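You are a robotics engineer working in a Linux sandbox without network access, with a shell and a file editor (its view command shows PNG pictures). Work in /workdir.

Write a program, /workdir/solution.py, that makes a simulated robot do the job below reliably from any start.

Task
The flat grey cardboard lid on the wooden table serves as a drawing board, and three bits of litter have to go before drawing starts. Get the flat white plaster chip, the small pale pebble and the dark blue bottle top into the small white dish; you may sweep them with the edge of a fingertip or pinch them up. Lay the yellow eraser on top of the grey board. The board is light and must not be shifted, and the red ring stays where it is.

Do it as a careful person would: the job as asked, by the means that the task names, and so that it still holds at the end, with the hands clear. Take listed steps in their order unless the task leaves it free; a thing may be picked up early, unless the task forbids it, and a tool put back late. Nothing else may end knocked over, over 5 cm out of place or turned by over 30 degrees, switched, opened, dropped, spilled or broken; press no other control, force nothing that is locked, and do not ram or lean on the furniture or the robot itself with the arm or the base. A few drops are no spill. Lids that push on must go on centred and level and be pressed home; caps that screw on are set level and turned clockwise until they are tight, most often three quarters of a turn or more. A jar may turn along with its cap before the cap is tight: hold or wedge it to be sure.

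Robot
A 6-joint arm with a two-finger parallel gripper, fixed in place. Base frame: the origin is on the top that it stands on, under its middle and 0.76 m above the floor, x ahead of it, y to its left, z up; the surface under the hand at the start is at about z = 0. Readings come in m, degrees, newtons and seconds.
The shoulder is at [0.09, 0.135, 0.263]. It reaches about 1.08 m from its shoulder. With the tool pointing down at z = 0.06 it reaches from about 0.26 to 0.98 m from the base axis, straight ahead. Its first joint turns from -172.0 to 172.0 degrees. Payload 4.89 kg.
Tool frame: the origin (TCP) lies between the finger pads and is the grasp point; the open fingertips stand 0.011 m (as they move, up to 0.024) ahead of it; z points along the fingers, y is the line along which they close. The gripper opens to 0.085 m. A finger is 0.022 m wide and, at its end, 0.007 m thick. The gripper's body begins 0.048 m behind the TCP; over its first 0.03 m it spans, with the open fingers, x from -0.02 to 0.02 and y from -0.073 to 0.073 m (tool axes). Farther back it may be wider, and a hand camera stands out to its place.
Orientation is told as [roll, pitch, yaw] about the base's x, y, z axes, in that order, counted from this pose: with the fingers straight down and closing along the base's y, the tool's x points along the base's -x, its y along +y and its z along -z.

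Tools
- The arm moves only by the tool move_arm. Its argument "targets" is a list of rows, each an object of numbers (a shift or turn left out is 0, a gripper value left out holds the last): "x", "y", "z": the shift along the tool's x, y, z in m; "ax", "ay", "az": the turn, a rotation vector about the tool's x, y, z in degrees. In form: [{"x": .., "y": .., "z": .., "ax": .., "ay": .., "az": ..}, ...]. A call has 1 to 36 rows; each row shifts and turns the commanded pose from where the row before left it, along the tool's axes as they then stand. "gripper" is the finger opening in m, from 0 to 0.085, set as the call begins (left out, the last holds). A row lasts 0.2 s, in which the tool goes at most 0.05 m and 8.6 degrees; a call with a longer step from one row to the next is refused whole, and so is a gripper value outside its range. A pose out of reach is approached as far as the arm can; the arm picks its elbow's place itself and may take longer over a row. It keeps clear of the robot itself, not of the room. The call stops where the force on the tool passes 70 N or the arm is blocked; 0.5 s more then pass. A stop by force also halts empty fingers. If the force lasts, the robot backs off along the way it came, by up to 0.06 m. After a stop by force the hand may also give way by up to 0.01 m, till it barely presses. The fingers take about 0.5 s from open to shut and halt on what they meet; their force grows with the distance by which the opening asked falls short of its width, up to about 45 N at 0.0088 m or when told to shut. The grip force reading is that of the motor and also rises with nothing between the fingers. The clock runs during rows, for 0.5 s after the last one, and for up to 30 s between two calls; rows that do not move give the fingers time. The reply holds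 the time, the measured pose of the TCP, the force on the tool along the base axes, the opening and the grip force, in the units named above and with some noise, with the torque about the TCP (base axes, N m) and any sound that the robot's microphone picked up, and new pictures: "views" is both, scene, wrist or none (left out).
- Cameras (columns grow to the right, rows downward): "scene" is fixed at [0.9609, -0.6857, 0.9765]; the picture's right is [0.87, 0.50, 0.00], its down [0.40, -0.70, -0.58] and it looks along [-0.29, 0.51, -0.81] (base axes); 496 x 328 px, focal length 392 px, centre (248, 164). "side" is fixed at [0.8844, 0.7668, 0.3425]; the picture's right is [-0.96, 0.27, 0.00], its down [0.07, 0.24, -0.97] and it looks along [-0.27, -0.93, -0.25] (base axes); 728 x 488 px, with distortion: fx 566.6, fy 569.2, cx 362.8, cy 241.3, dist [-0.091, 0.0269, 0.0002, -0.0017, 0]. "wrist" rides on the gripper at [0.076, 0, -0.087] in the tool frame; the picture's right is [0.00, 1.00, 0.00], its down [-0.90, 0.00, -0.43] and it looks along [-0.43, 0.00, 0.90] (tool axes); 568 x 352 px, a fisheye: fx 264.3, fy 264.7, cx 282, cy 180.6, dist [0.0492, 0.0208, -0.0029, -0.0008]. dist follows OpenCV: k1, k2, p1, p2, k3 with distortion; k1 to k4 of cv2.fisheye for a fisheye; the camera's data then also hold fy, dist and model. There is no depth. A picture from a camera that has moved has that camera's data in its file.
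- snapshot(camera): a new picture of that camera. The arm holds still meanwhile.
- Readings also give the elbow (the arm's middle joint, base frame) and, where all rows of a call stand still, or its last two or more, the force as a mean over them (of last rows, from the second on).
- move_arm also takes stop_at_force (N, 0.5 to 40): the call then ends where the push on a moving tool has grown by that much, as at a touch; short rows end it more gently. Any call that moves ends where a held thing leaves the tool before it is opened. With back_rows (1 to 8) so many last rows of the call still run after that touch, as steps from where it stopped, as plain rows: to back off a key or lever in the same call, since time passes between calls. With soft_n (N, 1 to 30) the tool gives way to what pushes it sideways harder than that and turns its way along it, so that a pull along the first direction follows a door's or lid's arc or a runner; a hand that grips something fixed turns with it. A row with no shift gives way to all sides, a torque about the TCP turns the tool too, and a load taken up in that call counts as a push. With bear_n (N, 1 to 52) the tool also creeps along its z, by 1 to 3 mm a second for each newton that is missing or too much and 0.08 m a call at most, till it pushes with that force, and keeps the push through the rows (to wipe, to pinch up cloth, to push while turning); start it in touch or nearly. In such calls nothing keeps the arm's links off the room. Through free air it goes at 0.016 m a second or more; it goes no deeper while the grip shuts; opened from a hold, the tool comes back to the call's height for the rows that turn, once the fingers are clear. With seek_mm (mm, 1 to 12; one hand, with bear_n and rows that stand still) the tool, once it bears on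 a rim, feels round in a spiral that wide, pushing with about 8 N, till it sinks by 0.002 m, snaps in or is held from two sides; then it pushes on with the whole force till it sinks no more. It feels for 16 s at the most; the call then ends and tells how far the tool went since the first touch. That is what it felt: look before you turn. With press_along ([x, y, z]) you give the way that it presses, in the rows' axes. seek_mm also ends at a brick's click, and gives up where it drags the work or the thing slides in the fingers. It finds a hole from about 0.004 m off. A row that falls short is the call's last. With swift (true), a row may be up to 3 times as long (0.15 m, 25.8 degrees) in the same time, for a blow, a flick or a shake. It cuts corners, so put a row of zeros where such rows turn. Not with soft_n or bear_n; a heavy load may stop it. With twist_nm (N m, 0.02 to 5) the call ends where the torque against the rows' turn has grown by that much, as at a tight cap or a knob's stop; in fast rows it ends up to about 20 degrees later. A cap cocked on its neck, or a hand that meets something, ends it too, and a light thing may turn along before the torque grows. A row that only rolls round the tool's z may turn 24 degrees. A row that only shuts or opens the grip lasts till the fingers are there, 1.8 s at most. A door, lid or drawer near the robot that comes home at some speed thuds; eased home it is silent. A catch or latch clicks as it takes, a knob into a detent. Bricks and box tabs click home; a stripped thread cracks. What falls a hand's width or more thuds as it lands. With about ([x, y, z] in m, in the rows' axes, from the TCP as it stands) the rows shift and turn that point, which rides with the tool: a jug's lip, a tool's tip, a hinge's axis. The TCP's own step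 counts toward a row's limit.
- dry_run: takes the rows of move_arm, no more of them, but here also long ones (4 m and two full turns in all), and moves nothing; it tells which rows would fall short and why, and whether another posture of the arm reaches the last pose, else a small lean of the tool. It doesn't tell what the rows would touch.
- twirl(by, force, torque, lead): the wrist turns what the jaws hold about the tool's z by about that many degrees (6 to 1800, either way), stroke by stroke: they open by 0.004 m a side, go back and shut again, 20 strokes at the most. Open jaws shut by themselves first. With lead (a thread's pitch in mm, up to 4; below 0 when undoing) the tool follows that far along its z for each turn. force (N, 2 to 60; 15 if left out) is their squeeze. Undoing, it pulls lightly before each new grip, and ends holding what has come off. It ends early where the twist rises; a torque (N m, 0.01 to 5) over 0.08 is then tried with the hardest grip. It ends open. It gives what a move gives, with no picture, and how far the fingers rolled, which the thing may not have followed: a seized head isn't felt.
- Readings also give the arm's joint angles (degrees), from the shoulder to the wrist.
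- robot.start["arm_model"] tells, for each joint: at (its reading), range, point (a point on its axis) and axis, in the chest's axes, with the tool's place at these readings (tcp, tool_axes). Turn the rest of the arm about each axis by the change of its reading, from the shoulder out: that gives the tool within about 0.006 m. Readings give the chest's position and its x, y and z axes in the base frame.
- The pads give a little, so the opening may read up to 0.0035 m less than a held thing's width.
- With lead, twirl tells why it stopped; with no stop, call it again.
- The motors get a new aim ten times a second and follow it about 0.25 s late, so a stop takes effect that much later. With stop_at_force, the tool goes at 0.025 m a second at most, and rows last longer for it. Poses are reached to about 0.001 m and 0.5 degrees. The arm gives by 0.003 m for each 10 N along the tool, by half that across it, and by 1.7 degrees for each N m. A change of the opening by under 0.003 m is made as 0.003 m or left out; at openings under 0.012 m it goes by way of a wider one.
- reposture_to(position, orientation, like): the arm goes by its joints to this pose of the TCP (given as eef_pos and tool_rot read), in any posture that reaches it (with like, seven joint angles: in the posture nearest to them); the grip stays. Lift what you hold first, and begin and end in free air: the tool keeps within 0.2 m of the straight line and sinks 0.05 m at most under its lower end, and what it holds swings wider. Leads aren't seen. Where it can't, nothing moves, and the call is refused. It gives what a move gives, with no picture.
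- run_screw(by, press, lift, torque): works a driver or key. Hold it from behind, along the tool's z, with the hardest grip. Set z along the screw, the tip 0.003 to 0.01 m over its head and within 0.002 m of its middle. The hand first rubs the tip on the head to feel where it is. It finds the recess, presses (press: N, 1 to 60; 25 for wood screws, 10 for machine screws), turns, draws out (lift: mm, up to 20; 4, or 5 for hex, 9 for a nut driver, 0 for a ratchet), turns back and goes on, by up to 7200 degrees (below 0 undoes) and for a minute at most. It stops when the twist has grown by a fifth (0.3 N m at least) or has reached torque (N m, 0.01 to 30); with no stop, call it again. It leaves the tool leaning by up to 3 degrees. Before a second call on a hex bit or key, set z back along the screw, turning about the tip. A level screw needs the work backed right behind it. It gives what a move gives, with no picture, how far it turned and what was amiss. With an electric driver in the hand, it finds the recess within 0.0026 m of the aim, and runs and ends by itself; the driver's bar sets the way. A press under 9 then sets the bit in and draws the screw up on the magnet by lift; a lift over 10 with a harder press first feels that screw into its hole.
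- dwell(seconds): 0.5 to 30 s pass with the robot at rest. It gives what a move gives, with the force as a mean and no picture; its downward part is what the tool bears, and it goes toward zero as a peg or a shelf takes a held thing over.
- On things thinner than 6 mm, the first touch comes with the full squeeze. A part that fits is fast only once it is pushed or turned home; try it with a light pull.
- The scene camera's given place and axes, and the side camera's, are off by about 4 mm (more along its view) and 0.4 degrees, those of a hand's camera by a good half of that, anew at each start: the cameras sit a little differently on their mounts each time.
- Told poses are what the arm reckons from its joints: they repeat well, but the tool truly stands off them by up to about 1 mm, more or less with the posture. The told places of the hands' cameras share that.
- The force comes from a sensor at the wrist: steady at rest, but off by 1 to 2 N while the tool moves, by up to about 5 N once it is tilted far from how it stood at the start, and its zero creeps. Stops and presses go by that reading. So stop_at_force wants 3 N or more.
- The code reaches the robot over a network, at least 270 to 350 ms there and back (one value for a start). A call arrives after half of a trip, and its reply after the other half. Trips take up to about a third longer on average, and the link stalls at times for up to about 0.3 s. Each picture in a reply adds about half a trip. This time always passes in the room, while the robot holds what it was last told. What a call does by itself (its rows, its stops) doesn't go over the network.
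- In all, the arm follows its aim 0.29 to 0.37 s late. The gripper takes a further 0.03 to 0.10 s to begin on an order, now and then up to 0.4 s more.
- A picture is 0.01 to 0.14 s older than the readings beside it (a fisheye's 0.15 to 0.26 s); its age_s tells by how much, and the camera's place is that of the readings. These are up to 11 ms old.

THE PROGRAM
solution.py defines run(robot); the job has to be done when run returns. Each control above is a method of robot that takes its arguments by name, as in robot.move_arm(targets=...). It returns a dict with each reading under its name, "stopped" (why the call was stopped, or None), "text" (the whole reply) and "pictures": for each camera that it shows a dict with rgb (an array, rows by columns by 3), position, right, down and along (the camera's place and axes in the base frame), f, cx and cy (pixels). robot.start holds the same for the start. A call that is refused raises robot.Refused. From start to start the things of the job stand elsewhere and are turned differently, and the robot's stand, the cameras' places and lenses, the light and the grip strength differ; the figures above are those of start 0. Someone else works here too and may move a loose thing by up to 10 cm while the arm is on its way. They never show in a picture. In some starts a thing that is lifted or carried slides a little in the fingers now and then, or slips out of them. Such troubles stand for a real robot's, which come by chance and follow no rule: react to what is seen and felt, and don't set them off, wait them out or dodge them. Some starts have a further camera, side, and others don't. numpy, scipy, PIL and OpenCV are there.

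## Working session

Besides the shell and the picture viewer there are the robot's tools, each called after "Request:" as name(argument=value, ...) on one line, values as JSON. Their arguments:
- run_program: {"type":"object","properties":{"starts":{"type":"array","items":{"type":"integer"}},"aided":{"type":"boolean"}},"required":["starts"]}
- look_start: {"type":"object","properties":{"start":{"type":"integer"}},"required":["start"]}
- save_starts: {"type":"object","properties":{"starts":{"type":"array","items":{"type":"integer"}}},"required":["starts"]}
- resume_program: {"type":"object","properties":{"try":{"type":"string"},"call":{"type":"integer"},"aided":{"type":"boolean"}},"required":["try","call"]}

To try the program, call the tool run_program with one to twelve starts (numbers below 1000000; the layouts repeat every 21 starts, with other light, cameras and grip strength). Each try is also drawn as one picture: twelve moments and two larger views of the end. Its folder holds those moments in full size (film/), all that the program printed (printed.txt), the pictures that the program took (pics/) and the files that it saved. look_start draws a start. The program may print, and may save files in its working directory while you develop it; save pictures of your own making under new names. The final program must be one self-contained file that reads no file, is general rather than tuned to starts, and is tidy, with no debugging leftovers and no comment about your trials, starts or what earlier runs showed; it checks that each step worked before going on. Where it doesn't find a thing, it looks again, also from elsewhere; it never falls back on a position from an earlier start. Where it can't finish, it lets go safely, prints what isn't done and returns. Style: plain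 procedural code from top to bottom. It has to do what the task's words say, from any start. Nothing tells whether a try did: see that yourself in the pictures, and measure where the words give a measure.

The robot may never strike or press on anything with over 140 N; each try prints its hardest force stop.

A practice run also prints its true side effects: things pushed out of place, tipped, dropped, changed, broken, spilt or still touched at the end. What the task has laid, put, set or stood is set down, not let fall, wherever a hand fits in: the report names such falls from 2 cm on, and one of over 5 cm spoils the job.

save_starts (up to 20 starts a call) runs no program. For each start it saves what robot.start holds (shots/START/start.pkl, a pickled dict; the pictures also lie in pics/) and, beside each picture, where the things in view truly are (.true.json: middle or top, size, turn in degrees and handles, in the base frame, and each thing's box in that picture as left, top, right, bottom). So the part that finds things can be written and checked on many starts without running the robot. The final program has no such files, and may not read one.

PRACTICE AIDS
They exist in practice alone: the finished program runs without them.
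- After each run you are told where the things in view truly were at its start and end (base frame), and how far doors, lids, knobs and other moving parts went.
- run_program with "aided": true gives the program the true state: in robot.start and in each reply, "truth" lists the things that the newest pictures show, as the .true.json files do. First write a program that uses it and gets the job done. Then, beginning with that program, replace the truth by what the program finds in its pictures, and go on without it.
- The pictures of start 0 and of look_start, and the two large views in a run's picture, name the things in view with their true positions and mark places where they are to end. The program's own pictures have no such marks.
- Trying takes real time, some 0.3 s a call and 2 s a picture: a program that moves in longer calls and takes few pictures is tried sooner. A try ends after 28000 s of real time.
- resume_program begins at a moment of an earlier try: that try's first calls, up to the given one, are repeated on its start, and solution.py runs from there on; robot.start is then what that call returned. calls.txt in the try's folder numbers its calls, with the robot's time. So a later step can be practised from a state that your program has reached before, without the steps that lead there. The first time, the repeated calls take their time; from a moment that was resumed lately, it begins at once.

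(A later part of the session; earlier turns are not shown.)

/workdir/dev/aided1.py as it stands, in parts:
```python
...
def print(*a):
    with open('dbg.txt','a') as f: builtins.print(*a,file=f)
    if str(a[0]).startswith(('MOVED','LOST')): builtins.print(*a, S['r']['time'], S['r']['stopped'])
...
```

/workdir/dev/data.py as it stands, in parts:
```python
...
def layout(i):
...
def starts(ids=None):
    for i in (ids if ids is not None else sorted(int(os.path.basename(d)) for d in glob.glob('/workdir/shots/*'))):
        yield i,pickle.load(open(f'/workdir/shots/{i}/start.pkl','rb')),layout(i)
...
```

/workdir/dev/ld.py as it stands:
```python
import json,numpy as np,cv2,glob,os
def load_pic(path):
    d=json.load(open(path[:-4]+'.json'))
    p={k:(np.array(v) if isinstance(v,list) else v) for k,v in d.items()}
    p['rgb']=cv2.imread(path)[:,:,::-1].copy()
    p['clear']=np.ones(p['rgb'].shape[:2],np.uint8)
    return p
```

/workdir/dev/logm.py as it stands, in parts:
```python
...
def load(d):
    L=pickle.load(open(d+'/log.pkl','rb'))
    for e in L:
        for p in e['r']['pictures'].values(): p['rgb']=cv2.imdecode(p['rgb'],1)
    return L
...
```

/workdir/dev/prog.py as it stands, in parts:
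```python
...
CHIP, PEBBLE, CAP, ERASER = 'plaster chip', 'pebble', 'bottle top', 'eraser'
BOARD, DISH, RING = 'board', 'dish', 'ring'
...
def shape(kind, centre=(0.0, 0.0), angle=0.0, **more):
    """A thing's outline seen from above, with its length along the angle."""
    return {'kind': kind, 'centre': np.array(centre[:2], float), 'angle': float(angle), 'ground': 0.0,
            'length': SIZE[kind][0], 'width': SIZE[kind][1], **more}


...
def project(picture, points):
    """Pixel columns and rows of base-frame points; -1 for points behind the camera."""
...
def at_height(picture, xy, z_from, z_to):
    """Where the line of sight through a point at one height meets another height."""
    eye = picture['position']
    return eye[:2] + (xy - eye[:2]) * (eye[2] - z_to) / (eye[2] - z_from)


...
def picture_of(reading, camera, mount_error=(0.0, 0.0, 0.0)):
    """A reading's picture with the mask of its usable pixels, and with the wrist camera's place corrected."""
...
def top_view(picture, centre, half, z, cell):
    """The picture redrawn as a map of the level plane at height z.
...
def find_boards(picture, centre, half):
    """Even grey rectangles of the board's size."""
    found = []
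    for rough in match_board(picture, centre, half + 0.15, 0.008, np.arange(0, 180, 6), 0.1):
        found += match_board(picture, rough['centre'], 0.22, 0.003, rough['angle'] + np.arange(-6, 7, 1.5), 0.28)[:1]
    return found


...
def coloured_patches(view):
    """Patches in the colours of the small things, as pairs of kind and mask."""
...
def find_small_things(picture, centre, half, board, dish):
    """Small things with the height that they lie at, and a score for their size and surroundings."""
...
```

View /workdir/runs/022_start1011/pics/013_wrist.png

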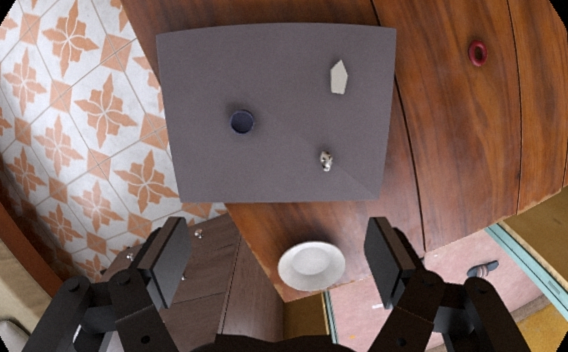

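```bash
cd /workdir/dev && cat > t1011.py <<'E'
from prog import *
from ld import *
import prog
p=load_pic('../runs/022_start1011/pics/013_wrist.png')
b=find_boards(p,np.array([0.5,-0.5]),0.17)[0]; print(b)
dish=shape(DISH,(0.64,-0.696))
print(find_small_things(p,b['centre'],0.2,b,dish))
view=top_view(p,b['centre'],0.2,0.005,0.0007)
c=at_height(p,np.array([0.464,-0.516]),0.034,0.005)
d=np.linalg.norm(view['xy']-c,axis=-1)
for k in ('light','red','blue'):
    print(k,'cap',np.percentile(view[k][d<0.012],[10,50,90]).round(2),'board',np.percentile(view[k][(d>0.025)&(d<0.05)],[10,50,90]).round(2))
for kind,body in coloured_patches(view):
    print(kind,view['xy'][body>0].mean(0).round(3),body.sum()*0.49)
m=(view['blue'] > 0.03 + 0.4 * np.maximum(view['red'], 0.1)) & (view['light'] < 4.9)
cv2.imwrite('m1.png',np.hstack([m*255,np.clip(view['blue']*400+128,0,255),np.clip(view['red']*400+128,0,255)]).astype(np.uint8))
E
python t1011.py
```

```text
{'kind': 'board', 'centre': array([ 0.5, -0.5]), 'angle': 24.0, 'ground': 0.0, 'length': 0.275, 'width': 0.22, 'score': 0.6109364628791809}
[{'kind': 'plaster chip', 'centre': array([ 0.54369756, -0.42755665]), 'angle': 112.76598390989976, 'ground': 0.028, 'length': np.float64(0.037956928738362206), 'width': np.float64(0.02036651832412617), 'score': np.float64(0.8698042070461565)}, {'kind': 'pebble', 'centre': array([ 0.57267828, -0.52217545]), 'angle': 132.92273182064235, 'ground': 0.028, 'length': np.float64(0.023610943594081335), 'width': np.float64(0.013794534029961121), 'score': np.float64(0.5935618521197886)}, {'kind': 'pebble', 'centre': array([ 0.46861819, -0.66001329]), 'angle': 58.39644355302541, 'ground': 0.0, 'length': np.float64(0.033568730583785455), 'width': np.float64(0.019123532184243897), 'score': np.float64(0.6416691655072967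)}, {'kind': 'bottle top', 'centre': array([ 0.5446036 , -0.48564161]), 'angle': 165.10932985600058, 'ground': 0.028, 'length': np.float64(0.02856391565884886), 'width': np.float64(0.019505985867865172), 'score': np.float64(0.6557602921826603)}, {'kind': 'bottle top', 'centre': array([ 0.62081864, -0.5182924 ]), 'angle': 147.1122615076355, 'ground': 0.028, 'length': np.float64(0.030336944854920667), 'width': np.float64(0.01719053958297996), 'score': np.float64(0.5091838020246022)}, {'kind': 'bottle top', 'centre': array([ 0.6430674 , -0.52353218]), 'angle': 108.6468800755336, 'ground': 0.028, 'length': np.float64(0.03076850427497635), 'width': np.float64(0.019241542058703154), 'score': np.float64(0.6388586745341459)}, {'kind': 'bottle top', 'centre': array([ 0.45886602, -0.61478466]), 'angle': 178.3527155885749, 'ground': 0.028, 'length': np.float64(0.03581832014127495), 'width': np.float64(0.020559582916647168), 'score': np.float64(0.6412907206031174)}]
light cap [3.46 3.85 3.99] board [4.49 4.57 4.61]
red cap [0.01 0.02 0.05] board [0.08 0.09 0.1 ]
blue cap [0.26 0.28 0.31] board [0.06 0.07 0.08]
plaster chip [ 0.55  -0.427] 718.83
pebble [ 0.581 -0.53 ] 292.53
pebble [ 0.391 -0.648] 302.82
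pebble [ 0.469 -0.66 ] 449.82
pebble [ 0.434 -0.691] 455.7
bottle top [ 0.551 -0.49 ] 469.90999999999997
bottle top [ 0.634 -0.526] 431.69
bottle top [ 0.658 -0.532] 490.49
bottle top [ 0.627 -0.562] 664.93
bottle top [ 0.457 -0.632] 598.29
```

View /workdir/dev/m1.png

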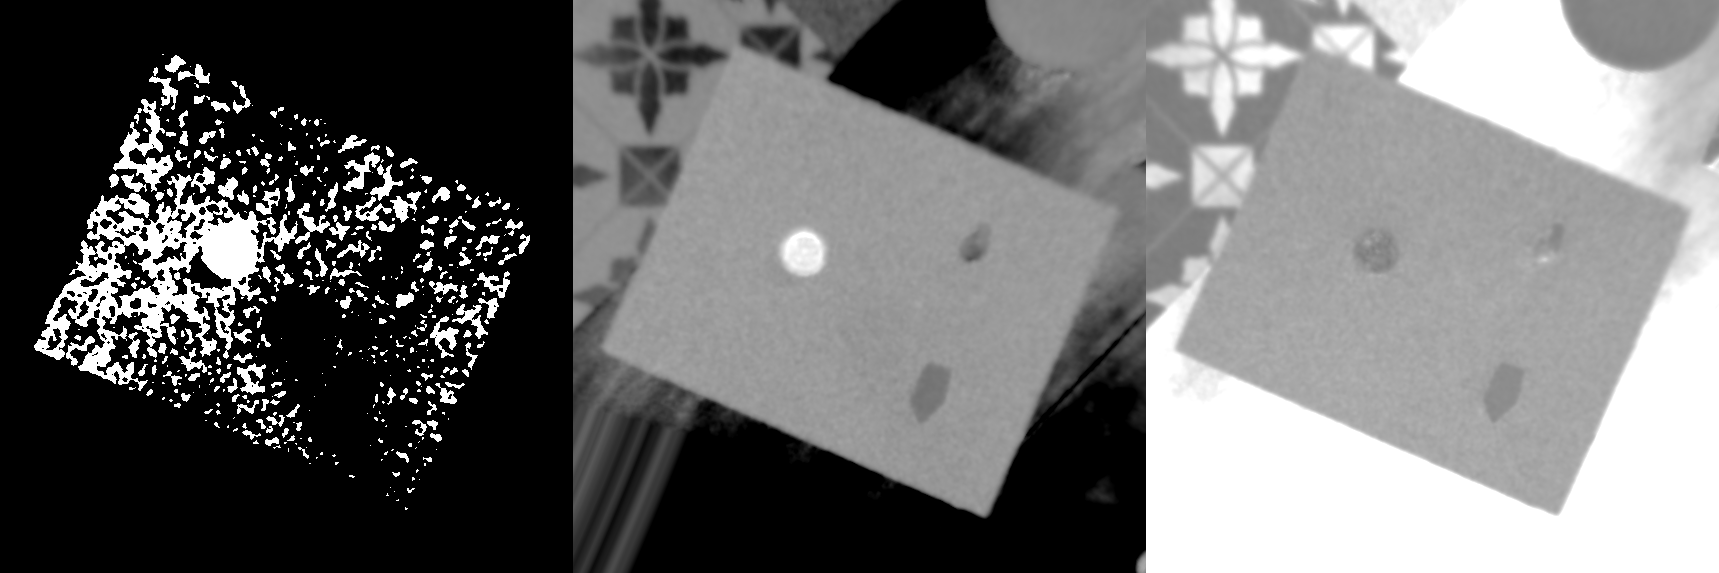

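```bash
cd /workdir/dev && cat data.py logm.py t_small2.py t_big.py harness.py build.sh; ls ../shots/0 ../shots/0/pics; cat ../shots/0/pics/*scene.true.json | head -50; ls ../runs | sed 's/_.*//' | uniq -c; nproc
```

```text
import pickle,json,glob,numpy as np,cv2,os,sys
sys.path.insert(0,'/workdir/dev')
from logm import load
from scipy.spatial.transform import Rotation as Rot
_L={}
def layout(i):
    k=i%21
    if k not in _L:
        T={}
        for j in range(k,160,21):
            for f in glob.glob(f'/workdir/shots/{j}/pics/*.true.json'):
                for t in json.load(open(f))['things']: T[t['name']]=t
        _L[k]=T
    return _L[k]
def starts(ids=None):
    for i in (ids if ids is not None else sorted(int(os.path.basename(d)) for d in glob.glob('/workdir/shots/*'))):
        yield i,pickle.load(open(f'/workdir/shots/{i}/start.pkl','rb')),layout(i)
def logs(pat='runs/*'):
    for d in sorted(glob.glob('/workdir/'+pat)):
        if os.path.exists(d+'/log.pkl'):
            for k,e in enumerate(load(d)):
                yield f'{os.path.basename(d)}:{k}',e['tag'],e['r'],e['T']
import sys,pickle,numpy as np,cv2,glob,re
def load(d):
    L=pickle.load(open(d+'/log.pkl','rb'))
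    for e in L:
        for p in e['r']['pictures'].values(): p['rgb']=cv2.imdecode(p['rgb'],1)
    return L
if __name__=='__main__':
    pat=sys.argv[1]; ims=[]
    for d in sys.argv[3:]:
        for k,e in enumerate(load(d)):
            if re.search(pat,e['tag']) and 'wrist' in e['r']['pictures']:
                im=e['r']['pictures']['wrist']['rgb'][:,:,::-1].copy(); cv2.putText(im,d[-8:]+f' {k} '+e['tag'],(5,20),0,0.6,(0,255,0),2); ims.append(im)
    n=3
    while len(ims)%n: ims.append(np.zeros_like(ims[0]))
    cv2.imwrite(sys.argv[2],np.vstack([np.hstack(ims[k:k+n]) for k in range(0,len(ims),n)]))
from data import *
from prog import *
np.set_printoptions(precision=3,suppress=True,linewidth=220)
G={};FP={}
def do(grp,id,p,c,h,T,want):
    T=dict(T); T[RING]=T.get('curtain ring',dict(centre=[9,9,0],yaw=0)); b=T['shoe box lid']; th=find_small_things(p,c,h,shape(BOARD,b['centre'],b['yaw']),shape(DISH,T['trinket dish']['centre']))
    for n in want:
        t=T[n]; u,v=project(p,np.array(t['centre'],float)); 
        vis=20<u<p['rgb'].shape[1]-20 and 15<v<p['rgb'].shape[0]-15 and p['clear'][int(v)-12:int(v)+12,int(u)-12:int(u)+12].all() and np.abs(np.array(t['centre'][:2])-c[:2]).max()<h-.03
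        m=[x for x in th if distance(x['centre'],t['centre'])<0.028 and x['kind']==n]
        if vis and (n==ERASER or distance(t['centre'],T['trinket dish']['centre'])>0.055):
            x=max(m,key=lambda x:x['score']) if m else None
            G.setdefault((grp,n),[]).append((id,x and [1000*distance(x['centre'],t['centre']),abs(wrap(x['angle']-t['yaw']-90)),x['length']*1000,x['width']*1000,x['score']]))
    for x in th:
        if x['score']>0.2 and distance(x['centre'],T[x['kind']]['centre'])>0.028 and .24<np.hypot(*x['centre'])<1.04: FP.setdefault((grp,x['kind']),[]).append((round(float(x['score']),2),id,x['centre'].round(2).tolist()))
ALL=[CHIP,PEBBLE,CAP,ERASER,RING]
def report():
    for k in sorted(G):
        a=np.array([x for _,x in G[k] if x]); miss=[i for i,x in G[k] if not x or x[4]<0.2]
        if len(a): q=np.percentile(a,[0,5,50,95,100],axis=0); print(k,len(a),'miss',len(miss),miss[:4],'err',q[2:,0].round(1),'ang',q[2:,1].round(),'L',q[::2,2].round(),'W',q[::2,3].round(),'sc',q[:3,4].round(2))
    for k,v in FP.items(): print('FP',k,len(v),sum(x[0]>.5 for x in v),sorted(v,key=lambda x:-x[0])[:2])
    pickle.dump((G,FP),open('fp.pkl','wb'))
if __name__=='__main__':
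    for i,s,T in starts():
        p=picture_of(s,'scene'); do('scene',i,p,p['position'][:2]-p['along'][:2]*p['position'][2]/p['along'][2],0.6,T,ALL)
        do('wrist',i,picture_of(s,'wrist'),np.array(s['eef_pos']),0.35,T,ALL)
    for id,tag,r,T in logs('runs/01[01]*'):
        if 'wrist' not in r['pictures']: continue
        p=picture_of(r,'wrist'); c=np.array(r['eef_pos'])
        if tag=='board': do('board',id,p,c,0.25,T,ALL)
        if tag=='check eraser': do('laid',id,p,c,0.2,T,[ERASER])
        if tag.startswith('look'):
            n=tag[5:-5]
            if T[n]['centre'][2]<.04: do('look',id,p,c,0.16,T,[n,RING])
    report()
from data import *
from vision import *
import time
np.set_printoptions(precision=3,suppress=True,linewidth=200)
def ev(name,res,T,key,stat,tol):
    c=T[key]['centre']; good=[r for r in res if distance(r['centre'],c)<tol]; bad=[r for r in res if distance(r['centre'],c)>=tol]
    stat.append((good[0]['score'] if good else 0, max([r['score'] for r in bad],default=0), distance(good[0]['centre'],c) if good else 0,name))
def rep(n,st):
    a=np.array([s[:3] for s in st]); print(n,len(a),'good',np.percentile(a[:,0],[0,2,10,50]),'bad',np.percentile(a[:,1],[50,90,98,100]),'err',np.percentile(a[:,2],[50,90,100]))
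    print('   ',[(s[3],round(s[0],2),round(s[1],2)) for s in sorted(st,key=lambda s:s[0]-s[1])[:6]])
if __name__=='__main__':
    B,D,WB,WD=[],[],[],[];t=time.time()
    for i,s,T in starts():
        p=picture_of(s,'scene')
        B=[(0,0,0,0)];ev(i,find_dishes(p,(0.4,-0.2),0.75),T,'trinket dish',D,0.03)
        p=picture_of(s,'wrist')
        WB=B;ev(i,find_dishes(p,s['eef_pos'],0.35),T,'trinket dish',WD,0.03)
    print(time.time()-t); rep('board',B); rep('dish',D); rep('wboard',WB); rep('wdish',WD)
    B,D,C=[],[],[]
    for id,tag,r,T in logs():
        if 'wrist' not in r['pictures']: continue
        p=picture_of(r,'wrist')
        if tag in('board','end'): ev(id,find_boards(p,r['eef_pos'],0.15),T,'shoe box lid',B,0.05)
        if tag=='dish' or tag.startswith(('check','carry')) and 'eraser' not in tag: ev(id,find_dishes(p,r['eef_pos'],0.2),T,'trinket dish',C if 'carry' in tag else D,0.03)
    rep('close board',B); rep('close dish',D); rep('carry dish',C)

# ================= development harness =================
import pickle as _pickle, builtins as _b, traceback as _tb, time as _time
_H = {'log': [], 'T': {}, 'r': None, 'job': None, 'stack': [], 'n': 0, 'faults': FAULTS, 'used': set()}
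def _dbg(*a):
    with open('dbg.txt', 'a') as f: _b.print(f"{_H['r']['time']:6.1f} #{_H['n']}", '  ' * len(_H['stack']), *a, file=f)
def _fmt(v):
    if isinstance(v, dict) and 'kind' in v:
        n = {BOARD: 'shoe box lid', DISH: 'trinket dish', RING: 'curtain ring'}.get(v['kind'], v['kind']); t = _H['T'].get(n)
        e = '' if not t else f" err {np.round(1000 * (v['centre'] - t['centre'][:2]), 1)} {wrap(v['angle'] - t['yaw'] - (0 if v['kind'] == BOARD else 90)):.0f}deg"
        return f"<{v['kind']} {np.round(v['centre'], 3)} a{v['angle']:.0f} g{v['ground']} {1000*v['length']:.0f}x{1000*v['width']:.0f} s{v.get('score', 0):.3f}{e}>"
    if isinstance(v, dict) and 'robot' in v: return ''
    if isinstance(v, dict) and 'rgb' in v: return 'pic'
    if isinstance(v, dict): return _fmt(list(v.values()))
    if isinstance(v, (list, tuple)): return '[' + ' '.join(map(_fmt, v)) + ']'
    if isinstance(v, (np.ndarray, float, np.floating)): return str(np.round(v, 4))
    return str(v)
def _trace(name, enter=True):
    f = globals()[name]
    def g(*a, **k):
        if a and isinstance(a[0], dict) and 'robot' in a[0]: _H['job'] = a[0]
        if enter: _dbg(name, ' '.join(map(_fmt, a)))
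        _H['stack'].append(name + (' ' + (a[1] if isinstance(a[1], str) else a[1].get('kind', '')) if len(a) > 1 and isinstance(a[1], (str, dict)) else ''))
        try: out = f(*a, **k)
        finally: _H['stack'].pop()
        if out is not None or not enter: _dbg(name, '->', _fmt(out))
        if name == 'calibrate_wrist_camera': _dbg('mount', _fmt(a[0]['mount_error']))
        return out
    globals()[name] = g
for _n in 'survey calibrate_wrist_camera close_in search look_over_board look_into_dish pick_up put_in_dish put_on_board set_down release clear_away lay_eraser inspect'.split(): _trace(_n)
for _n in 'sightings dish_contents plan_grasp spot_in_dish feel_down fingertip_height'.split(): _trace(_n, False)
class _Spy:
    def __init__(s, robot):
        s.robot = robot; s.Refused = robot.Refused; s.start = s.note(robot.start)
    def note(s, r):
        for t in r.get('truth') or []:
            old = _H['T'].get(t['name'])
            if old and distance(old['centre'], t['centre']) > 0.004: _dbg('TRUTH', t['name'], old['centre'], '->', t['centre'], 'tilt', t.get('tilt'))
            _H['T'][t['name']] = t
        if 'eef_pos' in r: _H['r'] = r
        if r.get('pictures'):
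            rr = {k: v for k, v in {**_H['r'], **r}.items() if k != 'pictures'}
            rr['pictures'] = {c: {**p, 'rgb': cv2.imencode('.png', p['rgb'])[1]} for c, p in r['pictures'].items()}
            _H['log'].append(dict(tag='/'.join(_H['stack']), r=rr, T=dict(_H['T']), n=_H['n'], mount=None if not _H['job'] else _H['job']['mount_error'].copy()))
        return {k: v for k, v in r.items() if k != 'truth'}
    def move_arm(s, **k):
        job = _H['job']
        if job and job['load'] and len(k['targets']) > 5 and 'stop_at_force' not in k:
            kind = job['load']['kind']
            if kind in _H['faults'] and kind not in _H['used'] and 'put' in ' '.join(_H['stack']):
                _H['used'].add(kind); n = max(1, int(len(k['targets']) * _H['faults'][kind])); _H['n'] += 2
                s.note(s.robot.move_arm(targets=k['targets'][:n]))
                r = s.note(s.robot.move_arm(targets=k['targets'][n:n + 2] or [{}], gripper=min(job['opening'] + 0.012, 0.085)))
                _dbg('INJECTED DROP', kind); r['grip_width'] = job['opening']; r['gripper_force'] = 0; r['stopped'] = 'injected'
                return r
        _H['n'] += 1; r = s.note(s.robot.move_arm(**k))
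        _dbg('.', len(k['targets']), {a: _fmt(b) for a, b in k.items() if a != 'targets'} or '', r['eef_pos'], r['tool_rot'], 'F', r['wrist_force'], 'w', r['grip_width'], r['gripper_force'], (r['stopped'] or '')[:60], r.get('sound', '') or '')
        return r
    def snapshot(s, **k):
        _H['n'] += 1; return s.note(s.robot.snapshot(**k))
_run = run
def run(robot):
    try: _run(_Spy(robot))
    except Exception:
        _tb.print_exc(); raise
    finally:
        _pickle.dump(_H['log'], open('log.pkl', 'wb')); _b.print('t', _H['r']['time'], 'calls', _H['n'], 'cpu', round(_time.process_time()))

# virtual displacements: the program's belief is shifted, as if the thing had been moved since it was seen
_rng = None
def _shift(size):
    global _rng
    _rng = _rng or np.random.default_rng(int(abs(_H['r']['eef_pos'][0] * 1e4 + _H['r']['time'] * 10)))
    return size * unit(_rng.uniform(0, 360))
def _once(tag):
    if tag[0] not in _H['faults'] or tag in _H['used']: return False
    _H['used'].add(tag); _dbg('VIRTUAL', tag); return True
def _before(name, hook):
    f = globals()[name]
    def g(*a):
        return f(*(hook(*a) or a))
    globals()[name] = g
def _stale(job, kind, size=0.1):
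    if kind in job['known']: job['known'][kind] = {**job['known'][kind], 'centre': job['known'][kind]['centre'] + _shift(size)}
def _hA(job, kind=ERASER):
    if _once(('A', kind)): _stale(job, kind)
def _hE(job, kind=ERASER):
    if _once(('E', kind)):
        d = _shift(0.1)
        for k in (BOARD, *LITTER):
            if k in job['known'] and job['known'][k]['ground'] == BOARD_TOP or k == BOARD: job['known'][k] = {**job['known'][k], 'centre': job['known'][k]['centre'] + d}
def _hB(job, thing):
    if _once(('B', thing['kind'])):
        for _ in range(200):
            c = thing['centre'] + _shift(_rng.uniform(0.03, 0.1) if _rng else 0.06)
            o = outside(job['known'][BOARD], c)
            if (o < -0.03 if thing['ground'] else o > 0.05) and np.hypot(*c) < 0.98 and all(distance(c, t['centre']) > 0.05 for k, t in job['known'].items() if k not in (BOARD, thing['kind'])): break
        thing = {**thing, 'centre': c}; job['known'][thing['kind']] = thing
        return job, thing
def _hC(job):
    if _once(('C', job['load']['kind'])): _stale(job, DISH)
def _hD(job, spot, yaw, ground):
    if job['load'] and ground == DISH_FLOOR and _once(('D', job['load']['kind'])):
        d = _shift(_H['faults']['D'][LITTER.index(job['load']['kind'])]); job['known'][DISH] = {**job['known'][DISH], 'centre': job['known'][DISH]['centre'] + d}
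        return job, spot + d, yaw, ground
for _n, _h in (('clear_away', _hA), ('lay_eraser', _hA), ('clear_away', _hE), ('pick_up', _hB), ('put_in_dish', _hC), ('set_down', _hD)): _before(_n, _h)
#!/bin/bash
# usage: build.sh 'FAULTS dict'  -> solution.py with the harness
cd /workdir; { cat dev/prog.py; echo "FAULTS = ${1:-{\}}"; cat dev/harness.py; } > solution.py; python3 -c "import solution"
../shots/0:
pics
start.pkl

../shots/0/pics:
000_scene.json
000_scene.png
000_scene.true.json
000_side.json
000_side.png
000_side.true.json
000_wrist.json
000_wrist.png
000_wrist.true.json
{"time_s": 0.0, "things": [{"name": "plaster chip", "centre": [0.834, 0.068, 0.031], "size": [0.019, 0.039, 0.005], "yaw": 76.0, "tilt": 0, "foot_top_z": [0.028, 0.033], "box": [328, 151, 340, 160]}, {"name": "trinket dish", "centre": [0.388, -0.142, 0.012], "size": [0.11, 0.11, 0.024], "yaw": -163.0, "tilt": 0, "foot_top_z": [0.0, 0.024], "box": [155, 133, 190, 161]}, {"name": "pebble", "centre": [0.93, 0.032, 0.032], "size": [0.016, 0.03, 0.011], "yaw": 76.0, "tilt": 19, "foot_top_z": [0.022, 0.043], "box": [355, 173, 364, 180]}, {"name": "bottle top", "centre": [0.856, -0.052, 0.034], "size": [0.028, 0.028, 0.011], "yaw": 76.0, "tilt": 0, "foot_top_z": [0.028, 0.039], "box": [320, 182, 330, 192]}, {"name": "eraser", "centre": [0.662, -0.502, 0.005], "size": [0.018, 0.035, 0.01], "yaw": 34.0, "tilt": 0, "foot_top_z": [0.0, 0.01], "box": [174, 287, 182, 302]}, {"name": "shoe box lid", "centre": [0.866, -0.013, 0.014], "size": [0.275, 0.22, 0.028], "yaw": 76.0, "tilt": 0, "foot_top_z": [0.0, 0.028], "box": [273, 134, 391, 239]}]}      1 003
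      6 010
     10 011
      4 012
     10 013
      4 014
     12 015
      1 016
      1 017
     12 018
      8 019
     12 020
     12 021
     12 022
2
```

```bash
cd /workdir/dev && cat > t_cast.py <<'E'
from data import *
from prog import *
from ld import *
np.set_printoptions(precision=2,suppress=True,linewidth=220)
def col(p,c,z,r0,r1):
    v=top_view(p,np.array(c[:2]),r1+.002,z,0.001 if r1<0.06 else 0.003); d=np.linalg.norm(v['xy']-c[:2],axis=-1); m=(d>=r0)&(d<r1)
    if v['seen'][m].mean()<0.8: return None
    m&=v['seen']; return [np.median(v[k][m]) for k in('light','red','blue')]
R={}
for i,s,T in starts():
    for cam in('scene','wrist'):
        p=picture_of(s,cam)
        b=col(p,np.array(T['shoe box lid']['centre']),0.028,0,0.1); d=col(p,np.array(T['trinket dish']['centre']),0.016,0,0.04)
        if b: R.setdefault(cam+' board',[]).append(b+[i])
        if d: R.setdefault(cam+' dish',[]).append(d+[i])
seen=set()
for d in sorted(glob.glob('/workdir/runs/0*_start*')):
    i=int(d.split('start')[1])
    if i in seen or d.split('/')[-1][:3]<'012': continue
    seen.add(i); T=layout(i); fs=sorted(glob.glob(d+'/pics/*_wrist.png'))[1:8]
    if len(fs)<7: continue
    ps=[load_pic(f) for f in fs]
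    dd=[col(p,np.array(T['trinket dish']['centre']),0.016,0,0.04) for p in ps[:4]]; bb=[col(p,np.array(T['shoe box lid']['centre']),0.028,0,0.1) for p in ps[4:6]]
    if all(dd) and all(bb):
        print(i,'board',np.array(bb).ravel(),'dish',np.mean(dd,0),np.ptp(dd,axis=0),'diff',np.mean(dd,0)-bb[0])
        R.setdefault('run board',[]).append(bb[0]+[i]); R.setdefault('run dish',[]).append(list(np.mean(dd,0))+[i])
for k,v in R.items():
    a=np.array(v); print(k,len(a)); print(np.percentile(a[:,:3],[0,2,10,50,90,98,100],axis=0).T, a[:,:3].std(0))
pickle.dump(R,open('cast.pkl','wb'))
E
python t_cast.py
```

```text
16 board [ 4.59  0.12 -0.01  4.62  0.12 -0.01] dish [ 5.26  0.04 -0.05] [0.09 0.   0.  ] diff [ 0.68 -0.08 -0.04]
17 board [4.47 0.12 0.01 4.54 0.11 0.01] dish [ 5.19  0.04 -0.03] [0.07 0.   0.  ] diff [ 0.72 -0.08 -0.04]
18 board [4.69 0.11 0.03 4.54 0.11 0.03] dish [ 5.26  0.03 -0.02] [0.07 0.   0.  ] diff [ 0.57 -0.07 -0.05]
20 board [ 4.82  0.11 -0.01  4.75  0.11 -0.01] dish [ 5.45  0.03 -0.05] [0.13 0.   0.01] diff [ 0.63 -0.08 -0.04]
21 board [ 4.7   0.1  -0.    4.48  0.1  -0.01] dish [ 5.32  0.02 -0.04] [0.07 0.   0.  ] diff [ 0.62 -0.08 -0.04]
22 board [ 4.59  0.11 -0.01  4.62  0.11 -0.01] dish [ 5.39  0.02 -0.05] [0.15 0.   0.01] diff [ 0.79 -0.08 -0.03]
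23 board [ 4.64  0.12 -0.    4.6   0.12 -0.  ] dish [ 5.39  0.04 -0.04] [0.08 0.   0.  ] diff [ 0.75 -0.08 -0.04]
24 board [4.6  0.09 0.   4.66 0.09 0.  ] dish [ 5.32  0.02 -0.04] [0.07 0.   0.  ] diff [ 0.72 -0.08 -0.04]
25 board [ 4.67  0.14 -0.01  4.66  0.14 -0.01] dish [ 5.43  0.05 -0.06] [0.08 0.   0.  ] diff [ 0.76 -0.08 -0.04]
26 board [ 4.6   0.14 -0.02  4.66  0.14 -0.02] dish [ 5.3   0.06 -0.06] [0.04 0.   0.  ] diff [ 0.7  -0.08 -0.04]
27 board [ 4.66  0.12 -0.01  4.59  0.12 -0.01] dish [ 5.25  0.05 -0.05] [0.12 0.   0.  ] diff [ 0.59 -0.07 -0.05]
28 board [4.7  0.07 0.02 4.66 0.07 0.02] dish [ 5.29 -0.   -0.03] [0.09 0.   0.  ] diff [ 0.59 -0.07 -0.05]
29 board [4.81 0.11 0.03 4.7  0.11 0.03] dish [ 5.37  0.04 -0.02] [0.12 0.   0.  ] diff [ 0.57 -0.07 -0.04]
30 board [ 4.67  0.16 -0.03  4.61  0.16 -0.03] dish [ 5.35  0.08 -0.07] [0.13 0.01 0.  ] diff [ 0.68 -0.08 -0.03]
200 board [4.78 0.12 0.01 4.7  0.12 0.01] dish [ 5.44  0.04 -0.03] [0.13 0.01 0.  ] diff [ 0.66 -0.08 -0.05]
201 board [ 4.38  0.13 -0.01  4.38  0.13 -0.01] dish [ 5.25  0.04 -0.04] [0.18 0.01 0.  ] diff [ 0.87 -0.09 -0.04]
202 board [4.49 0.1  0.   4.4  0.1  0.  ] dish [ 5.21  0.03 -0.04] [0.15 0.   0.  ] diff [ 0.71 -0.08 -0.05]
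203 board [ 4.39  0.11 -0.01  4.46  0.11 -0.01] dish [ 5.01  0.04 -0.06] [0.16 0.   0.  ] diff [ 0.62 -0.07 -0.05]
204 board [ 4.7   0.11 -0.06  4.71  0.11 -0.06] dish [ 5.28  0.03 -0.1 ] [0.17 0.01 0.  ] diff [ 0.58 -0.08 -0.04]
205 board [4.48 0.07 0.04 4.46 0.07 0.05] dish [ 5.23 -0.    0.  ] [0.11 0.   0.  ] diff [ 0.75 -0.08 -0.04]
206 board [ 4.43  0.16 -0.    4.45  0.16  0.  ] dish [ 5.22  0.07 -0.04] [0.14 0.   0.  ] diff [ 0.79 -0.09 -0.04]
207 board [4.56 0.03 0.04 4.58 0.03 0.04] dish [ 5.28 -0.04 -0.  ] [0.05 0.   0.  ] diff [ 0.71 -0.07 -0.05]
208 board [4.46 0.05 0.04 4.42 0.05 0.04] dish [ 5.24 -0.03  0.  ] [0.02 0.   0.  ] diff [ 0.78 -0.08 -0.04]
209 board [ 4.75  0.15 -0.03  4.73  0.15 -0.03] dish [ 5.32  0.08 -0.07] [0.14 0.   0.  ] diff [ 0.57 -0.08 -0.04]
210 board [ 4.6   0.12 -0.01  4.59  0.12 -0.02] dish [ 5.25  0.04 -0.05] [0.07 0.   0.  ] diff [ 0.65 -0.08 -0.04]
211 board [ 4.58  0.09 -0.    4.5   0.09 -0.  ] dish [ 5.3   0.   -0.04] [0.14 0.   0.01] diff [ 0.73 -0.09 -0.03]
300 board [4.58 0.12 0.01 4.65 0.12 0.01] dish [ 5.28  0.04 -0.04] [0.14 0.01 0.  ] diff [ 0.7  -0.08 -0.05]
301 board [ 4.57  0.14 -0.02  4.53  0.14 -0.02] dish [ 5.25  0.07 -0.07] [0.12 0.   0.  ] diff [ 0.68 -0.07 -0.05]
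302 board [4.74 0.06 0.04 4.7  0.06 0.04] dish [ 5.32 -0.01 -0.  ] [0.09 0.   0.  ] diff [ 0.59 -0.07 -0.05]
303 board [ 4.58  0.11 -0.03  4.61  0.11 -0.03] dish [ 5.23  0.03 -0.07] [0.18 0.   0.  ] diff [ 0.65 -0.08 -0.04]
304 board [4.48 0.1  0.   4.55 0.1  0.  ] dish [ 5.32  0.01 -0.03] [0.08 0.   0.  ] diff [ 0.84 -0.09 -0.03]
305 board [4.57 0.09 0.03 4.45 0.09 0.03] dish [ 5.24  0.01 -0.02] [0.01 0.   0.  ] diff [ 0.68 -0.08 -0.04]
306 board [4.23 0.1  0.   4.16 0.1  0.  ] dish [ 5.    0.01 -0.04] [0.06 0.   0.  ] diff [ 0.77 -0.09 -0.04]
307 board [4.42 0.11 0.   4.44 0.11 0.  ] dish [ 5.15  0.04 -0.04] [0.17 0.   0.  ] diff [ 0.73 -0.08 -0.05]
308 board [ 4.44  0.12 -0.    4.45  0.12 -0.  ] dish [ 5.05  0.04 -0.06] [0.12 0.   0.  ] diff [ 0.61 -0.07 -0.05]
309 board [ 4.83  0.12 -0.02  4.73  0.12 -0.02] dish [ 5.44  0.04 -0.06] [0.13 0.02 0.  ] diff [ 0.61 -0.08 -0.04]
310 board [ 4.64  0.13 -0.03  4.7   0.13 -0.03] dish [ 5.32  0.06 -0.07] [0.15 0.   0.  ] diff [ 0.68 -0.08 -0.04]
311 board [4.56 0.1  0.01 4.48 0.09 0.01] dish [ 5.35  0.01 -0.03] [0.08 0.   0.  ] diff [ 0.79 -0.08 -0.04]
400 board [4.61 0.08 0.02 4.7  0.08 0.02] dish [ 5.39  0.   -0.02] [0.14 0.   0.  ] diff [ 0.78 -0.08 -0.04]
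401 board [ 4.6   0.13 -0.03  4.58  0.13 -0.03] dish [ 5.37  0.05 -0.06] [0.17 0.01 0.01] diff [ 0.77 -0.08 -0.04]
402 board [ 4.51  0.13 -0.03  4.67  0.13 -0.03] dish [ 5.2   0.05 -0.07] [0.16 0.   0.  ] diff [ 0.69 -0.08 -0.04]
403 board [4.69 0.09 0.02 4.62 0.08 0.02] dish [ 5.5   0.01 -0.02] [0.09 0.   0.01] diff [ 0.8  -0.08 -0.04]
404 board [4.5  0.12 0.   4.54 0.12 0.01] dish [ 5.19  0.04 -0.03] [0.04 0.   0.  ] diff [ 0.7  -0.08 -0.04]
500 board [ 4.49  0.1  -0.    4.48  0.1  -0.  ] dish [ 5.19  0.02 -0.04] [0.1 0.  0. ] diff [ 0.7  -0.08 -0.04]
501 board [4.43 0.09 0.03 4.47 0.09 0.03] dish [ 5.14  0.02 -0.01] [0.04 0.   0.  ] diff [ 0.71 -0.07 -0.05]
502 board [ 4.48  0.13 -0.02  4.47  0.13 -0.02] dish [ 5.3   0.05 -0.06] [0.06 0.   0.  ] diff [ 0.82 -0.08 -0.04]
503 board [4.76 0.12 0.   4.76 0.12 0.  ] dish [ 5.36  0.04 -0.04] [0.07 0.   0.  ] diff [ 0.6  -0.08 -0.04]
504 board [4.41 0.07 0.01 4.41 0.08 0.01] dish [ 5.01 -0.   -0.03] [0.08 0.   0.  ] diff [ 0.61 -0.08 -0.04]
505 board [ 4.64  0.19 -0.06  4.67  0.19 -0.06] dish [ 5.36  0.1  -0.08] [0.04 0.   0.  ] diff [ 0.72 -0.1  -0.02]
506 board [4.48 0.11 0.02 4.55 0.1  0.02] dish [ 5.23  0.03 -0.02] [0.12 0.   0.  ] diff [ 0.75 -0.08 -0.04]
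507 board [4.66 0.1  0.01 4.78 0.1  0.01] dish [ 5.3   0.03 -0.03] [0.15 0.   0.  ] diff [ 0.64 -0.08 -0.04]
508 board [4.62 0.08 0.   4.62 0.08 0.  ] dish [ 5.45 -0.   -0.03] [0.1 0.  0. ] diff [ 0.83 -0.08 -0.04]
509 board [4.6  0.1  0.01 4.52 0.1  0.01] dish [ 5.31  0.02 -0.03] [0.13 0.   0.  ] diff [ 0.7  -0.08 -0.04]
510 board [ 4.66  0.14 -0.01  4.71  0.14 -0.01] dish [ 5.29  0.07 -0.06] [0.12 0.   0.  ] diff [ 0.63 -0.07 -0.05]
511 board [4.64 0.1  0.02 4.64 0.1  0.02] dish [ 5.3   0.03 -0.04] [0.12 0.   0.  ] diff [ 0.66 -0.07 -0.06]
512 board [4.88 0.12 0.01 4.83 0.12 0.01] dish [ 5.53  0.02 -0.02] [0.06 0.04 0.03] diff [ 0.64 -0.1  -0.03]
513 board [4.54 0.07 0.03 4.58 0.07 0.03] dish [ 5.23 -0.01 -0.01] [0.17 0.   0.  ] diff [ 0.68 -0.08 -0.04]
514 board [ 4.38  0.13 -0.01  4.49  0.13 -0.01] dish [ 5.16  0.04 -0.05] [0.12 0.   0.  ] diff [ 0.78 -0.09 -0.03]
515 board [ 4.71  0.13 -0.03  4.79  0.13 -0.04] dish [ 5.48  0.04 -0.07] [0.07 0.   0.  ] diff [ 0.77 -0.09 -0.04]
516 board [4.48 0.11 0.01 4.41 0.11 0.01] dish [ 5.26  0.03 -0.03] [0.24 0.   0.  ] diff [ 0.78 -0.09 -0.04]
517 board [4.5  0.1  0.03 4.46 0.1  0.04] dish [ 5.13  0.02 -0.01] [0.11 0.   0.  ] diff [ 0.63 -0.07 -0.05]
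518 board [ 4.51  0.14 -0.01  4.5   0.14 -0.01] dish [ 5.06  0.07 -0.06] [0.13 0.   0.  ] diff [ 0.56 -0.07 -0.05]
519 board [ 4.77  0.09 -0.01  4.81  0.09 -0.  ] dish [ 5.43  0.01 -0.04] [0.16 0.01 0.  ] diff [ 0.66 -0.08 -0.04]
520 board [4.52 0.08 0.04 4.54 0.08 0.04] dish [ 5.21  0.   -0.  ] [0.05 0.   0.  ] diff [ 0.69 -0.08 -0.04]
1008 board [ 4.61  0.14 -0.02  4.55  0.14 -0.02] dish [ 5.23  0.06 -0.06] [0.12 0.   0.  ] diff [ 0.62 -0.08 -0.04]
1009 board [4.71 0.05 0.03 4.7  0.05 0.03] dish [ 5.51 -0.03 -0.01] [0.05 0.   0.  ] diff [ 0.8  -0.08 -0.04]
1010 board [ 4.54  0.11 -0.    4.62  0.11 -0.  ] dish [ 5.36  0.03 -0.04] [0.08 0.   0.  ] diff [ 0.82 -0.08 -0.04]
1011 board [4.57 0.09 0.07 4.62 0.09 0.07] dish [5.26 0.01 0.02] [0.13 0.   0.  ] diff [ 0.69 -0.08 -0.05]
1012 board [ 4.58  0.13 -0.01  4.72  0.13 -0.01] dish [ 5.4   0.04 -0.05] [0.08 0.   0.  ] diff [ 0.82 -0.09 -0.04]
1013 board [ 4.52  0.1  -0.01  4.53  0.09 -0.01] dish [ 5.24  0.02 -0.05] [0.1 0.  0. ] diff [ 0.72 -0.08 -0.04]
1014 board [4.64 0.14 0.01 4.62 0.14 0.01] dish [ 5.27  0.06 -0.04] [0.06 0.   0.  ] diff [ 0.64 -0.07 -0.05]
1015 board [4.92 0.07 0.01 4.9  0.07 0.01] dish [ 5.47 -0.   -0.04] [0.14 0.01 0.  ] diff [ 0.55 -0.07 -0.05]
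1016 board [4.84 0.12 0.   4.84 0.12 0.  ] dish [ 5.49  0.02 -0.03] [0.21 0.04 0.03] diff [ 0.65 -0.09 -0.03]
1017 board [ 4.83  0.14 -0.    4.8   0.13 -0.  ] dish [ 5.43  0.06 -0.04] [0.1 0.  0. ] diff [ 0.6  -0.08 -0.04]
1018 board [ 4.4   0.13 -0.01  4.43  0.13 -0.01] dish [ 5.24  0.05 -0.04] [0.04 0.   0.  ] diff [ 0.84 -0.09 -0.03]
1019 board [4.71 0.09 0.01 4.84 0.09 0.01] dish [ 5.51  0.01 -0.03] [0.08 0.01 0.01] diff [ 0.8  -0.08 -0.05]
scene board 160
[[ 4.23  4.3   4.38  4.5   4.62  4.68  4.74]
 [ 0.03  0.05  0.08  0.11  0.14  0.17  0.25]
 [-0.09 -0.04 -0.03 -0.    0.02  0.04  0.06]] [0.1  0.03 0.02]
scene dish 160
[[ 4.94  4.98  5.09  5.22  5.32  5.38  5.45]
 [-0.05 -0.02  0.    0.03  0.06  0.09  0.16]
 [-0.13 -0.09 -0.07 -0.04 -0.02 -0.    0.02]] [0.09 0.03 0.02]
wrist dish 87
[[ 5.06  5.07  5.11  5.26  5.4   5.46  5.52]
 [-0.05 -0.01  0.01  0.03  0.06  0.09  0.13]
 [-0.1  -0.08 -0.06 -0.05 -0.03 -0.02  0.01]] [0.11 0.02 0.02]
wrist board 83
[[ 4.3   4.35  4.42  4.58  4.72  4.87  4.9 ]
 [ 0.05  0.06  0.08  0.11  0.13  0.17  0.2 ]
 [-0.06 -0.03 -0.02 -0.    0.03  0.04  0.05]] [0.13 0.03 0.02]
run board 76
[[ 4.23  4.38  4.43  4.6   4.77  4.86  4.92]
 [ 0.03  0.05  0.07  0.11  0.14  0.16  0.19]
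 [-0.06 -0.05 -0.03  0.    0.03  0.04  0.07]] [0.13 0.03 0.02]
run dish 76
[[ 5.    5.01  5.16  5.29  5.45  5.51  5.53]
 [-0.04 -0.03 -0.    0.03  0.06  0.08  0.1 ]
 [-0.1  -0.08 -0.07 -0.04 -0.01  0.    0.02]] [0.12 0.03 0.02]
```

```bash
cd /workdir/dev && cp prog.py prog_v4.py && cat > t_noise.py <<'E'
from data import *
from prog_v4 import *
from ld import *
np.set_printoptions(precision=3,suppress=True,linewidth=220)
seen=set();A=[]
for d in sorted(glob.glob('/workdir/runs/0*_start*')):
    i=int(d.split('start')[1])
    if i in seen or d.split('/')[-1][:3]<'012': continue
    seen.add(i); T=layout(i); fs=sorted(glob.glob(d+'/pics/*_wrist.png'))[1:8]
    if len(fs)<7: continue
    p=load_pic(fs[4]); b=T['shoe box lid']; u,v=project(p,np.array([*b['centre'][:2],0.028])).astype(int)
    x=p['rgb'].astype(np.float32); hp=x-cv2.GaussianBlur(x,(0,0),3); r=hp[v-50:v+50,u-60:u+60].reshape(-1,3)
    mad=lambda a:1.48*np.median(np.abs(a),axis=0)
    # edge sharpness at the chip
    cu,cv=project(p,np.array(T[CHIP]['centre'])).astype(int); g=x[cv-25:cv+25,cu-25:cu+25,1]; gy,gx=np.gradient(g); 
    A.append([i,mad(r[:,1]),mad(r[:,2]-r[:,1]),np.ptp(np.percentile(g,[30,99]))/np.percentile(np.hypot(gx,gy),99.3), np.percentile(g,98), np.median(g)])
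A=np.array(A); print(np.percentile(A[:,1:],[0,2,10,50,90,98,100],axis=0).T); print(A[np.argsort(-A[:,1])[:5]]); print(A[np.argsort(-A[:,3])[:5]])
E
python t_noise.py; python - <<'E'
import sys; sys.path.insert(0,'/workdir/dev')
from logm import load
import glob
for d in sorted(glob.glob('/workdir/runs/01[2-9]*')+glob.glob('/workdir/runs/02[01]*'))[::6]:
    try:
        L=load(d); print(d[-14:],len(L),bool(L[3]['T']))
    except Exception as e: print(d,e)
L=load('/workdir/runs/015_start200')
for e in L: print(e['n'],e['tag'],list(e['r']['pictures']))
E
```

```text
[[  0.941   0.963   1.022   1.625   2.575   2.847   2.953]
 [  0.659   0.683   0.718   1.011   1.546   1.689   1.781]
 [  1.289   1.479   1.565   1.88    2.366   2.532   2.561]
 [132.    147.    157.6   185.    208.2   230.32  244.   ]
 [ 62.     71.12   79.8    97.    116.    127.88  141.   ]]
[[500.      2.953   1.781   2.553 160.     81.   ]
 [402.      2.899   1.7     1.787 173.     84.   ]
 [206.      2.807   1.649   2.425 149.     75.   ]
 [ 17.      2.781   1.615   2.233 159.     79.   ]
 [504.      2.708   1.642   1.618 154.     84.   ]]
[[1012.       0.988    0.715    2.561  182.      87.   ]
 [ 500.       2.953    1.781    2.553  160.      81.   ]
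 [ 517.       1.461    0.924    2.516  160.      87.   ]
 [ 520.       1.918    1.136    2.512  170.      88.   ]
 [ 502.       2.362    1.45     2.458  161.      88.   ]]
ns/012_start16 28 True
ns/013_start23 88 True
ns/013_start29 42 True
s/015_start200 24 True
s/015_start206 24 True
/workdir/runs/016_start28 [Errno 2] No such file or directory: '/workdir/runs/016_start28/log.pkl'
s/018_start304 24 False
s/018_start310 24 False
s/019_start404 53 True
s/020_start502 36 True
s/020_start508 36 True
s/021_start509 36 True
s/021_start517 36 True
0  ['scene', 'wrist', 'side']
2 close_in dish ['wrist']
4 calibrate_wrist_camera ['wrist']
6 calibrate_wrist_camera ['wrist']
8 calibrate_wrist_camera ['wrist']
10 look_over_board/close_in board ['wrist']
12 clear_away plaster chip/close_in plaster chip ['wrist']
14 clear_away plaster chip/close_in plaster chip ['wrist']
22 clear_away plaster chip/put_in_dish/close_in dish ['wrist']
30 clear_away plaster chip/look_into_dish/close_in dish ['wrist']
32 clear_away pebble/close_in pebble ['wrist']
34 clear_away pebble/close_in pebble ['wrist']
42 clear_away pebble/put_in_dish/close_in dish ['wrist']
50 clear_away pebble/look_into_dish/close_in dish ['wrist']
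52 clear_away bottle top/close_in bottle top ['wrist']
54 clear_away bottle top/close_in bottle top ['wrist']
62 clear_away bottle top/put_in_dish/close_in dish ['wrist']
70 clear_away bottle top/look_into_dish/close_in dish ['wrist']
72 lay_eraser/look_over_board/close_in board ['wrist']
74 lay_eraser/close_in eraser ['wrist']
76 lay_eraser/close_in eraser ['wrist']
90 lay_eraser/look_over_board/close_in board ['wrist']
92 inspect/look_into_dish/close_in dish ['wrist']
94 inspect/look_over_board/close_in board ['wrist']
```

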